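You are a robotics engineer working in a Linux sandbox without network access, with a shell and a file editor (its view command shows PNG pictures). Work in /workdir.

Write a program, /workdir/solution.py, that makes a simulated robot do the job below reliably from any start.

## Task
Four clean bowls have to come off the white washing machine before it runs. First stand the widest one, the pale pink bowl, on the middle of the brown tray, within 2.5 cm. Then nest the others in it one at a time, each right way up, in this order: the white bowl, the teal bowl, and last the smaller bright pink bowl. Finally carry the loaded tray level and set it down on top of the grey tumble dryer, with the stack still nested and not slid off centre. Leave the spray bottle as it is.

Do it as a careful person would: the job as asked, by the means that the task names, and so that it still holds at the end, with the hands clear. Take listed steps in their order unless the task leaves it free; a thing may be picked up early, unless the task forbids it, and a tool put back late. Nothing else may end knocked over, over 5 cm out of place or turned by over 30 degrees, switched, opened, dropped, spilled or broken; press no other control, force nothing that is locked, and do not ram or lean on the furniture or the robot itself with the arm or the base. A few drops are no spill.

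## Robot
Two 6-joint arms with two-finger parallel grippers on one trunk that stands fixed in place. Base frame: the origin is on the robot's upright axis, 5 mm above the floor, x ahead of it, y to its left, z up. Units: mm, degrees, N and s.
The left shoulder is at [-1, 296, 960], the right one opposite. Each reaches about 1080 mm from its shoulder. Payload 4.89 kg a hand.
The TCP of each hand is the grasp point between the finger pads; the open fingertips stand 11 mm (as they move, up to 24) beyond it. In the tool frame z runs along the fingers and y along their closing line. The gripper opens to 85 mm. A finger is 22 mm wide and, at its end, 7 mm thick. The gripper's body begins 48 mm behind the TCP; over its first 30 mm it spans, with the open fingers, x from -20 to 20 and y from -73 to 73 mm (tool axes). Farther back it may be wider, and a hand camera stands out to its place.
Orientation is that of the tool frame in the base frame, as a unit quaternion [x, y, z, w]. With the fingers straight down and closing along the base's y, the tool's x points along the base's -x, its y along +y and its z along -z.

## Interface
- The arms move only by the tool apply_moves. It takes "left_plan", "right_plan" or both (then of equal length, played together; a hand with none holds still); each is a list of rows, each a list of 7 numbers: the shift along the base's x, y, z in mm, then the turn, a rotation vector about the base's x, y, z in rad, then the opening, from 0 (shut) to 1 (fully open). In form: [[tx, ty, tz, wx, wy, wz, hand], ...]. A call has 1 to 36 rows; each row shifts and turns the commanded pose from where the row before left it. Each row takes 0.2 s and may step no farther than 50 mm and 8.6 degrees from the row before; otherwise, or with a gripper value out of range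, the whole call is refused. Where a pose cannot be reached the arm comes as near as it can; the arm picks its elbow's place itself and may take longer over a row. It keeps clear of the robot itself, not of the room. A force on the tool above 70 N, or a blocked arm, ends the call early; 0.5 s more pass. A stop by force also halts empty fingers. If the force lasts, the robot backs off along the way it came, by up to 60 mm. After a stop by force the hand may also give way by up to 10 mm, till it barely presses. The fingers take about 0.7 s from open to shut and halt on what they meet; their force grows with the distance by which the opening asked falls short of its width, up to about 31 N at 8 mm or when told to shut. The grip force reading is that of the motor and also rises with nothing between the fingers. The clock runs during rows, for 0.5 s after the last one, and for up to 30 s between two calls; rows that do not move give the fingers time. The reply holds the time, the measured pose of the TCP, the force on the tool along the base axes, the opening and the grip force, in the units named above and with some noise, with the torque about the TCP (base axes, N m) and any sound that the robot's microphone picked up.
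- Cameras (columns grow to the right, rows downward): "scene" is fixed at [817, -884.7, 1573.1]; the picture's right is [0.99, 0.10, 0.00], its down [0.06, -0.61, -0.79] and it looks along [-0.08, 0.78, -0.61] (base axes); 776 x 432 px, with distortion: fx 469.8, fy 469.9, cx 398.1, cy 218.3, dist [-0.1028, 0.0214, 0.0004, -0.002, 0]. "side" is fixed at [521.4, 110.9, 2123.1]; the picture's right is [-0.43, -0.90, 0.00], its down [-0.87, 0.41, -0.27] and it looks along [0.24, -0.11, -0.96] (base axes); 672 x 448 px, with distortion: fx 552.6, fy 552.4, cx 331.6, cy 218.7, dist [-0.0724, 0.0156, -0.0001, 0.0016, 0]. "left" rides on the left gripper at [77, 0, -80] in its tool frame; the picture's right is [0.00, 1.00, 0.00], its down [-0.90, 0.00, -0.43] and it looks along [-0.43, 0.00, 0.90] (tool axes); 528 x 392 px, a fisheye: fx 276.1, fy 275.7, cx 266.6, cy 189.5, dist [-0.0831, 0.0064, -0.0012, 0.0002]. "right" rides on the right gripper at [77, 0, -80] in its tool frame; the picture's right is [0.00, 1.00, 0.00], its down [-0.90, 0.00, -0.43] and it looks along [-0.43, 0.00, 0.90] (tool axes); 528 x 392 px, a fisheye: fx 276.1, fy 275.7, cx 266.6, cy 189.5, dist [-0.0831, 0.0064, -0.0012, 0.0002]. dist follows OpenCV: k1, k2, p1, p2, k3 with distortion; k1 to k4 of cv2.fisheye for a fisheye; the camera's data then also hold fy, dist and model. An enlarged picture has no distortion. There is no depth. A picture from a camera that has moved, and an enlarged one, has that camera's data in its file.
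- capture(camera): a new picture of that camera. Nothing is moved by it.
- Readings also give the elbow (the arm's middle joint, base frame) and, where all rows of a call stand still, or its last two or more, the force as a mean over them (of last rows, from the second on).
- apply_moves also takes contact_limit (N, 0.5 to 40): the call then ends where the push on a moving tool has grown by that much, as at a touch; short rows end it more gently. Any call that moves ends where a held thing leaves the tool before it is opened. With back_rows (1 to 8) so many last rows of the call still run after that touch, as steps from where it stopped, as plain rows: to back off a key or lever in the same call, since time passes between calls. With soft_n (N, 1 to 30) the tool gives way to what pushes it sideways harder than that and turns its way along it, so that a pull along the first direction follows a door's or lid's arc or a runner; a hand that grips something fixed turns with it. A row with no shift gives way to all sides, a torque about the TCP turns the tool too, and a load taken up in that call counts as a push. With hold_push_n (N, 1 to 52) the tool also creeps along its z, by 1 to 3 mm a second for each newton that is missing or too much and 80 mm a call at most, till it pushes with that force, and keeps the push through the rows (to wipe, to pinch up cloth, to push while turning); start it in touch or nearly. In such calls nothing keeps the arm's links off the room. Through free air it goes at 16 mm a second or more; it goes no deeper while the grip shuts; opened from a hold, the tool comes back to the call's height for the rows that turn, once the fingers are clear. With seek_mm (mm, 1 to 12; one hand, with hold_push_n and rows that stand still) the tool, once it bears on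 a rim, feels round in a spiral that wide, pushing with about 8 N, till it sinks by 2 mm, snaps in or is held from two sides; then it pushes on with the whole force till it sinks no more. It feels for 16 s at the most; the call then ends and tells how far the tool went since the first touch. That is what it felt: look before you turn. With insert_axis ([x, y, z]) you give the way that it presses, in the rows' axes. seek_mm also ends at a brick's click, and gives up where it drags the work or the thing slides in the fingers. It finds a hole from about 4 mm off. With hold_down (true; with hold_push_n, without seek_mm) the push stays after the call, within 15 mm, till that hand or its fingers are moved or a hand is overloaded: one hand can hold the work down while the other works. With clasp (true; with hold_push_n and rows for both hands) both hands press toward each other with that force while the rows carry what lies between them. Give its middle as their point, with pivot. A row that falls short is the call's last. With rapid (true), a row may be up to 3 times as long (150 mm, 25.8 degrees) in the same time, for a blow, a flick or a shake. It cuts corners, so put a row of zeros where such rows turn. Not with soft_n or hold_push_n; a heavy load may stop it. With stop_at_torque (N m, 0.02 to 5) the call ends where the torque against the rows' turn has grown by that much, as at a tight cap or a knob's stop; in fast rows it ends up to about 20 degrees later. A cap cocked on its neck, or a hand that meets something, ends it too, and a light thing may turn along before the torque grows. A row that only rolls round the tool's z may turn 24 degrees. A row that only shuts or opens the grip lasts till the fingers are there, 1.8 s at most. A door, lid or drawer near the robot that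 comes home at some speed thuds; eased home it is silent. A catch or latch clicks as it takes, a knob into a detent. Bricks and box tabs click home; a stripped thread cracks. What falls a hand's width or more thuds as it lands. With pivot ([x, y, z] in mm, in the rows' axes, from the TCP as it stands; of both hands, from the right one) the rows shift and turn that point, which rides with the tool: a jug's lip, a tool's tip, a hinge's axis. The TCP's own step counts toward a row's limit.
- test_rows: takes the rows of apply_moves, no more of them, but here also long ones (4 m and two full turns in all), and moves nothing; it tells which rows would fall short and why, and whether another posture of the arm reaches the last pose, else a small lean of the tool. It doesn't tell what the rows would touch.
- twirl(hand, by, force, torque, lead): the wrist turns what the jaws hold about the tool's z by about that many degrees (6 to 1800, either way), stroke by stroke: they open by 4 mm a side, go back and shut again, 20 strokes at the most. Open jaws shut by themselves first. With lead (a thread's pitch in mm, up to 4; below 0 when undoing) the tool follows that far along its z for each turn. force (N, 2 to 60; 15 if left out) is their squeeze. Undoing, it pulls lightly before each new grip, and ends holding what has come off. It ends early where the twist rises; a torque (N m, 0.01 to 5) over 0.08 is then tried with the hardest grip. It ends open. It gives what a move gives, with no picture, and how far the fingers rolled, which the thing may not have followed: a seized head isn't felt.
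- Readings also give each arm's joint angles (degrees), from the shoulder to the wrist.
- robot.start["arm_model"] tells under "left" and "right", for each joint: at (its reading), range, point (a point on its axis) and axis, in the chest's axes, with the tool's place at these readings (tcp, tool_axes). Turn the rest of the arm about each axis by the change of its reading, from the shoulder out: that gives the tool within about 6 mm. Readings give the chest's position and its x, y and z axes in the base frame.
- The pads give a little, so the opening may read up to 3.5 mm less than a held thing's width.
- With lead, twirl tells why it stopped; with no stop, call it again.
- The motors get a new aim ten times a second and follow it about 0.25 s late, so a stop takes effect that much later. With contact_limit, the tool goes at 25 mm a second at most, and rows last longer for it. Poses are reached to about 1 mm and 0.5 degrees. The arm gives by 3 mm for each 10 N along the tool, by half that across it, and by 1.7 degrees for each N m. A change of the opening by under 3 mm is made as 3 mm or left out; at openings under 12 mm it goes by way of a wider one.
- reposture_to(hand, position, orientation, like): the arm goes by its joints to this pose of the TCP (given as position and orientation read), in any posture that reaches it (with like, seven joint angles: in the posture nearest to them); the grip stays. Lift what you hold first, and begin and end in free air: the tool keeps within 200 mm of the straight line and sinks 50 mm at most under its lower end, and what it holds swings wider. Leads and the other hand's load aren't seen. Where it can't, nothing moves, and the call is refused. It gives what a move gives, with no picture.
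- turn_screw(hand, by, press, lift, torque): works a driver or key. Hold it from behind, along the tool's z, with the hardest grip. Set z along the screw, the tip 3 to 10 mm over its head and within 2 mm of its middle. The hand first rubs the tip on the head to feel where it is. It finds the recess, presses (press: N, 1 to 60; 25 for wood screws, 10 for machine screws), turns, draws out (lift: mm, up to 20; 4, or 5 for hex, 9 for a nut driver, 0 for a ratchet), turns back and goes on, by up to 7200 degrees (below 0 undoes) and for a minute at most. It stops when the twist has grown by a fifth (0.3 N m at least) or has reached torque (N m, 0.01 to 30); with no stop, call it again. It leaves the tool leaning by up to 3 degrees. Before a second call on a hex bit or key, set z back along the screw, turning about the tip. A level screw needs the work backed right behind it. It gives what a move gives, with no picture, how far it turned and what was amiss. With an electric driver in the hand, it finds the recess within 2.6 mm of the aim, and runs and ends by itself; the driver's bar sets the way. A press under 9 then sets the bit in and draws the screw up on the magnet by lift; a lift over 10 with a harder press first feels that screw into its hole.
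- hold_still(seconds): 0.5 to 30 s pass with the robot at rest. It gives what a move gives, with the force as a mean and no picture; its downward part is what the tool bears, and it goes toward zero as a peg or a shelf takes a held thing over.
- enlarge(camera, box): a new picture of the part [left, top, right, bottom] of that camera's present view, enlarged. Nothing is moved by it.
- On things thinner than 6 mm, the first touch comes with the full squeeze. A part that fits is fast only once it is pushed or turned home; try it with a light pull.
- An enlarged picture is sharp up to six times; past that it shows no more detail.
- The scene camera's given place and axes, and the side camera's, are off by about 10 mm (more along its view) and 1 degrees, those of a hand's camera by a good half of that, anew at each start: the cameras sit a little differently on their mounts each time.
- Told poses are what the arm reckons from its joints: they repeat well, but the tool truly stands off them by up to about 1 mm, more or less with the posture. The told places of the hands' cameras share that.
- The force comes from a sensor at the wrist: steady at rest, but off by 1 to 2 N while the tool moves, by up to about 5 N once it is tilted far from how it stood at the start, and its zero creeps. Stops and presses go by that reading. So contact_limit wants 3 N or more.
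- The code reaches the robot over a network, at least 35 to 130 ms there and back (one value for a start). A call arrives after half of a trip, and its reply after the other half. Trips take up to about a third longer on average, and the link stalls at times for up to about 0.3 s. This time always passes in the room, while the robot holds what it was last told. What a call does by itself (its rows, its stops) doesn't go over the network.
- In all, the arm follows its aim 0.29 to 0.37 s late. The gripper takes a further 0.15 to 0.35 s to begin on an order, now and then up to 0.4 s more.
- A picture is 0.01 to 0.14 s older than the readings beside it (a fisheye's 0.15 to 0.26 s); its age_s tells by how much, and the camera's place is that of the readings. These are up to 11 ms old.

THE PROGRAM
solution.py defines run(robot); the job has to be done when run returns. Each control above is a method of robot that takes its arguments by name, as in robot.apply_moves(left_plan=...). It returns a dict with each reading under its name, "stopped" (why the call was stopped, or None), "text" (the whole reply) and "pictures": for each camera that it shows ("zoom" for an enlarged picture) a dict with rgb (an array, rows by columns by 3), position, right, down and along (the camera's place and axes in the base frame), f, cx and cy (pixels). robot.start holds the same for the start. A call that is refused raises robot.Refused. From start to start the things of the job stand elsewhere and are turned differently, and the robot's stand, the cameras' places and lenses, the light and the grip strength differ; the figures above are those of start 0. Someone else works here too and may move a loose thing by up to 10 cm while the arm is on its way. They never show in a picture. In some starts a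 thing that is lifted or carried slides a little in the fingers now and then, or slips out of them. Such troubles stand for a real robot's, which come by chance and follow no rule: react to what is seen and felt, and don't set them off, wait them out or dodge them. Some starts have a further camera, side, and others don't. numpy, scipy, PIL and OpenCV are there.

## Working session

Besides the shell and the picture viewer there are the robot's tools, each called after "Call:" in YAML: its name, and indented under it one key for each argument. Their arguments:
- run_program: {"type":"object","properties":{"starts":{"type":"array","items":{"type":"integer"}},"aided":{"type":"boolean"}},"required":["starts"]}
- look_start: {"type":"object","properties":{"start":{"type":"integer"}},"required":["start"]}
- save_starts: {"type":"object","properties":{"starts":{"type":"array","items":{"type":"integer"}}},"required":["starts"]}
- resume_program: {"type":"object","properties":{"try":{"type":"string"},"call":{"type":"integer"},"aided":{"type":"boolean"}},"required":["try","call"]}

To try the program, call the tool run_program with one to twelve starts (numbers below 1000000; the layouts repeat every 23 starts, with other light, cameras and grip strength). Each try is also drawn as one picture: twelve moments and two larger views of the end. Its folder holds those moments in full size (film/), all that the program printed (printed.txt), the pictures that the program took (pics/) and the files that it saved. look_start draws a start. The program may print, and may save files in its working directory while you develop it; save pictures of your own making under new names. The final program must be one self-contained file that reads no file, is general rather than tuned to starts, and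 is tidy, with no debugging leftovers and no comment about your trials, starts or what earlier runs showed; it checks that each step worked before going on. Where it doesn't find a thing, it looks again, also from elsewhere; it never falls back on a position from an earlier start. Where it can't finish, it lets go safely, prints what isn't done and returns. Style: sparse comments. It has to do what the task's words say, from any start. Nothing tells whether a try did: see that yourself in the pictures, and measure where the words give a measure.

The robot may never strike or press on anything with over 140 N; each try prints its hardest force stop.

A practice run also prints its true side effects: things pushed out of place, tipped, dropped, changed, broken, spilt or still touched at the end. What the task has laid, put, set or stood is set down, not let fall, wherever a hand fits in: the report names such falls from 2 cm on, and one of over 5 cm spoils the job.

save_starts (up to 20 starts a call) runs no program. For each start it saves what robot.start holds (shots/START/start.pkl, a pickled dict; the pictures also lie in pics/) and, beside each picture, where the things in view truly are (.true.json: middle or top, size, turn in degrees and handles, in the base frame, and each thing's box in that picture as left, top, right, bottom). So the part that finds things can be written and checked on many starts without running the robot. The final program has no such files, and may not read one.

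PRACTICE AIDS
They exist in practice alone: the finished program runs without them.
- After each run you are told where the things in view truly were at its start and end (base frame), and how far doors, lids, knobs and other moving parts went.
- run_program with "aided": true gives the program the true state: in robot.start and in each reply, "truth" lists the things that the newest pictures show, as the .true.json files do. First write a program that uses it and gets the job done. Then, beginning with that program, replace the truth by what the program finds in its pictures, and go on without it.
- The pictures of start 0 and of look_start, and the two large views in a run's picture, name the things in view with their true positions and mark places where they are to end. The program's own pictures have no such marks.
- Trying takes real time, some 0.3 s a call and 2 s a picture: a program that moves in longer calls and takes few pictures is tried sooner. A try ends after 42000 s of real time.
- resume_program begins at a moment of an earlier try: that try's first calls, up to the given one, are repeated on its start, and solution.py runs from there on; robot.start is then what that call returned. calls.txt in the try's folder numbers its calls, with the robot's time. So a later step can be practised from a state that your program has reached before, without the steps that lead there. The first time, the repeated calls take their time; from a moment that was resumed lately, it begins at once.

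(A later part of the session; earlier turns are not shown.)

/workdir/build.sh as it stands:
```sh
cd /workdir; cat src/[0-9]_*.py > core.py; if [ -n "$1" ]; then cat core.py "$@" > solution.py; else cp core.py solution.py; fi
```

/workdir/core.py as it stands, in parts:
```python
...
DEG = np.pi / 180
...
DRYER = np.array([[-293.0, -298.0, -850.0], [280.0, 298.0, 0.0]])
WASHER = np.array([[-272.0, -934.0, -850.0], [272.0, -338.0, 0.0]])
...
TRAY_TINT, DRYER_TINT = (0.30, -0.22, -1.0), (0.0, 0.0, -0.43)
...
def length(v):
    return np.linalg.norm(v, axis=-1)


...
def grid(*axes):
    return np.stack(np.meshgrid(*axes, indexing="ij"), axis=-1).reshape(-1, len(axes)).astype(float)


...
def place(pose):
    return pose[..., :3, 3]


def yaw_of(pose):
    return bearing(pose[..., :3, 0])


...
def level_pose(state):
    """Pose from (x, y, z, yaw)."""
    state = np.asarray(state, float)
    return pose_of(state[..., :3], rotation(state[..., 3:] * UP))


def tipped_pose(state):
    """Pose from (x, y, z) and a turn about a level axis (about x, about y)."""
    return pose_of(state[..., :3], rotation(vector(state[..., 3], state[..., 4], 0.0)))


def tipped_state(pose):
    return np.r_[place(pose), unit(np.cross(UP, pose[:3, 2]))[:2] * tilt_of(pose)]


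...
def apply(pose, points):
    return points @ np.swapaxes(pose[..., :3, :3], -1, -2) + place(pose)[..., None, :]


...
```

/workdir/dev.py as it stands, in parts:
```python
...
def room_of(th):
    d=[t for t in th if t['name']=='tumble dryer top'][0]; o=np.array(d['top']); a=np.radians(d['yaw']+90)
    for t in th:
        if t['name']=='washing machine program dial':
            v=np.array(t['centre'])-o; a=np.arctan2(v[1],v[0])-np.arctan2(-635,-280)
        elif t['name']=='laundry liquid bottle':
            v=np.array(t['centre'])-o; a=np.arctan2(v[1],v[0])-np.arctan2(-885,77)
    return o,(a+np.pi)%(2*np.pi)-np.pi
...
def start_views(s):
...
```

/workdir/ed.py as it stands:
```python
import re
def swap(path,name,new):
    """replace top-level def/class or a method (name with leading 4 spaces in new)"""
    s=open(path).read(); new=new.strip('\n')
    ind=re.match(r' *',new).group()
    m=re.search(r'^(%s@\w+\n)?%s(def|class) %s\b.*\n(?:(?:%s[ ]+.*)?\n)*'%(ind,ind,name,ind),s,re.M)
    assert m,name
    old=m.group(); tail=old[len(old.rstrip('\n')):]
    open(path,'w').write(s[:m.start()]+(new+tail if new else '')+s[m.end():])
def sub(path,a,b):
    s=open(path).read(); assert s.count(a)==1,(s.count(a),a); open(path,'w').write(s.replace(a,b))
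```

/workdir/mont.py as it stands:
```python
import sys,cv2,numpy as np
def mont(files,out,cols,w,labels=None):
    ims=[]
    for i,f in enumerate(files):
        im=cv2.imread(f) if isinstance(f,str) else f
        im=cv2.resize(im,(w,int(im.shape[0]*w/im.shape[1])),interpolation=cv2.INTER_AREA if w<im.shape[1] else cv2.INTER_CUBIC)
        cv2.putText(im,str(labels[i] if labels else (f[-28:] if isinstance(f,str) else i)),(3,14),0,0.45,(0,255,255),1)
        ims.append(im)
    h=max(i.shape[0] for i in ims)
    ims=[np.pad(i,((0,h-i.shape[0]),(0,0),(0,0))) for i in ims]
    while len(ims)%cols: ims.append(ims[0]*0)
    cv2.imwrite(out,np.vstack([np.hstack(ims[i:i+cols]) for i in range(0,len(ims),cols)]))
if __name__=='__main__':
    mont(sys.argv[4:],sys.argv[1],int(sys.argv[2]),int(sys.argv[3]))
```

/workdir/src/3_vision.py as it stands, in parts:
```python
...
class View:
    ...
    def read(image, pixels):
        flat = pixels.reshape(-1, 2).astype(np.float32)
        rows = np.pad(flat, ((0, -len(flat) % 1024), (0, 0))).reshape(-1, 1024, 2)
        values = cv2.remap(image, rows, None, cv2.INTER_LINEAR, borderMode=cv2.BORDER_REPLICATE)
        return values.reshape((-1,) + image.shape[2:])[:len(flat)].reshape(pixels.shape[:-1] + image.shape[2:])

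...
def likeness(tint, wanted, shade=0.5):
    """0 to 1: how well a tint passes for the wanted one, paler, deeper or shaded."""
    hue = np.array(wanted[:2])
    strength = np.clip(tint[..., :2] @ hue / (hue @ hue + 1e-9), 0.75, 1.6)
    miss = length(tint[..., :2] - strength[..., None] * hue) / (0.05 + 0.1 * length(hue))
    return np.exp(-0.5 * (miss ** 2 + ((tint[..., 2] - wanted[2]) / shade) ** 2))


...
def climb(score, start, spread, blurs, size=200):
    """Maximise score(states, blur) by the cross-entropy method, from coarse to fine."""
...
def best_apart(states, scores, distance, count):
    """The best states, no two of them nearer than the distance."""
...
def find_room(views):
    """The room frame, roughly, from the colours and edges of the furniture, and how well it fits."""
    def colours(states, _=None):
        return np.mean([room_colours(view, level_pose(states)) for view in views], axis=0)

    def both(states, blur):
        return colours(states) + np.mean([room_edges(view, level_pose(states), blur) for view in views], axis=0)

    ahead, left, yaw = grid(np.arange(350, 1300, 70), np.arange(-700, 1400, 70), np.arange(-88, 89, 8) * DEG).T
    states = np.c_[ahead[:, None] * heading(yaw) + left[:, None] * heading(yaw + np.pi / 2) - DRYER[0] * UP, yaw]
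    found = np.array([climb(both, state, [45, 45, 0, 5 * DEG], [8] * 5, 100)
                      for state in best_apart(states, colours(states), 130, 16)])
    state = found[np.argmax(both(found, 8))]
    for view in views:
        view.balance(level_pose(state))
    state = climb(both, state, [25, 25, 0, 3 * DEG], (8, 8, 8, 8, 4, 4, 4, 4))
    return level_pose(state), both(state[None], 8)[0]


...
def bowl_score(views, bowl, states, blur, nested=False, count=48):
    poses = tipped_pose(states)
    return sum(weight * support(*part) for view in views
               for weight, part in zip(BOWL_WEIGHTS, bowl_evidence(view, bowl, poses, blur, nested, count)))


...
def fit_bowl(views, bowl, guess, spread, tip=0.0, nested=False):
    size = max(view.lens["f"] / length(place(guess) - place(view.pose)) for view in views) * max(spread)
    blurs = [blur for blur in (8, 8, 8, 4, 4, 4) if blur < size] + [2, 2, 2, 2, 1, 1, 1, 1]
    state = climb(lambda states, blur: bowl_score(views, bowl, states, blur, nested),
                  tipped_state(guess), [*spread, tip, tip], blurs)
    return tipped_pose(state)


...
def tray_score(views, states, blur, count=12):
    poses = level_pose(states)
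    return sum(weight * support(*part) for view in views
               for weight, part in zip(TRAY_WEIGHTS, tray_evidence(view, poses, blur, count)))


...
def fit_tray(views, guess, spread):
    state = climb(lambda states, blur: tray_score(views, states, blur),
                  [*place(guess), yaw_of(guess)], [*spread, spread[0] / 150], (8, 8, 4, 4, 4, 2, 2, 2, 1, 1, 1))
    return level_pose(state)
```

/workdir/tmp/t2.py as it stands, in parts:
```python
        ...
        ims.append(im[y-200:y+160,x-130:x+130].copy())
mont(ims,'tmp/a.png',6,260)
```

```bash
cd /workdir
python3 - <<'E'
from ed import *
P='src/3_vision.py'
sub(P,'''    state = climb(both, state, [25, 25, 0, 3 * DEG], (8, 8, 8, 8, 4, 4, 4, 4))
    return level_pose(state), both(state[None], 8)[0]
''','''    found = np.array([climb(both, state, [spread, spread, 0, spread / 500], [8] * 9 + [4] * 3)
                      for state in found[np.argsort(-both(found, 8))[:4]] for spread in (30, 90)])
    scores = both(found, 8)
    return level_pose(found[scores.argmax()]), scores.max()
''')
s=open(P).read()
s+='''def search_tray(views, room):
    spots = apply(room, grid(np.arange(WASHER[0, 0], WASHER[1, 0], 18), np.arange(WASHER[0, 1], DRYER[1, 1], 18), [0]))
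    brown = np.zeros(len(spots))
    for view in views:
        tint, seen = view.tint(spots[:, None] + grid(*[np.linspace(-110, 110, 9)] * 2, [10]))
        brown += (likeness(tint, TRAY_TINT) * seen).mean(axis=-1)
    states = np.array([[*spot, yaw] for spot in spots[np.argsort(-brown)[:300]] for yaw in np.arange(0, 180, 9) * DEG])
    found = [fit_tray(views, level_pose(state), (10, 10, 3))
             for state in best_apart(states, tray_score(views, states, 8, 6), 25, 4)]
    return max(found, key=lambda pose: tray_score(views, np.array([[*place(pose), yaw_of(pose)]]), 2)[0])


def search_bowl(views, bowl, room, taken):
    """The best upright pose of a bowl on the washer, away from the places of the others."""
    spots = apply(room, grid(*[np.arange(*ends, 6) for ends in WASHER.T[:2]], [bowl.height]))
    for pose in taken:
        spots = spots[length((spots - place(pose))[:, :2]) > 80]
    states = np.pad(spots, ((0, 0), (0, 2)))
    scores = np.concatenate([bowl_score(views, bowl, part, 2, count=24) for part in np.array_split(states, 8)])
    found = [fit_bowl(views, bowl, tipped_pose(state), (4, 4, 3)) for state in best_apart(states, scores, 10, 5)]
    return max(found, key=lambda pose: bowl_score(views, bowl, tipped_state(pose)[None], 1)[0])


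def bare_dryer(views, room):
    """Cells of the dryer's top, and which of them some picture shows to be bare."""
    cells = grid(*[np.arange(low + 45, high - 35, 20) for low, high in DRYER.T[:2]], [0])
    bare = np.zeros(len(cells), bool)
    for view in views:
        tint, seen = view.tint(apply(room, cells)[:, None] + grid(*[np.linspace(-16, 16, 5)] * 2, [0]))
        grey = (likeness(tint, DRYER_TINT, 0.35) > 0.4) & seen
        bare |= grey.all(axis=1) & (np.ptp(tint[..., 2], axis=1) < 0.17)
    return cells, bare


'''
open(P,'w').write(s)
E
sh build.sh; cat > tmp/t1.py <<'E'
import sys,time,os; sys.path.insert(0,'.')
from dev import *
from core import *
from mont import mont
np.set_printoptions(precision=0,suppress=True,linewidth=170)
ims=[];E=[]
for s in sorted(map(int,os.listdir('shots'))):
    st,th,V=start_views(s); o,a=room_of(th); t0=time.time()
    vs=[V[c] for c in('scene','left','right')]
    room,sc=find_room(vs)
    E.append([*(place(room)-o)[:2],(yaw_of(room)-a)/DEG*10,sc*100])
    cells,bare=bare_dryer(vs,room); n=len(np.unique(cells[:,0]))
    ims.append(np.pad(np.repeat(np.repeat(np.repeat(bare.reshape(n,-1,1)[::-1,::-1].astype(np.uint8)*255,3,2),4,0),4,1),((3,3),(3,3),(0,0)),constant_values=128))
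print(np.min(E,0),np.max(E,0),time.time()-t0)
mont(ims,'tmp/a.png',8,110)
E
python3 tmp/t1.py
```

```text
[-26. -27. -23.  74.] [ 20.  29.  20. 113.] 3.9007768630981445
```

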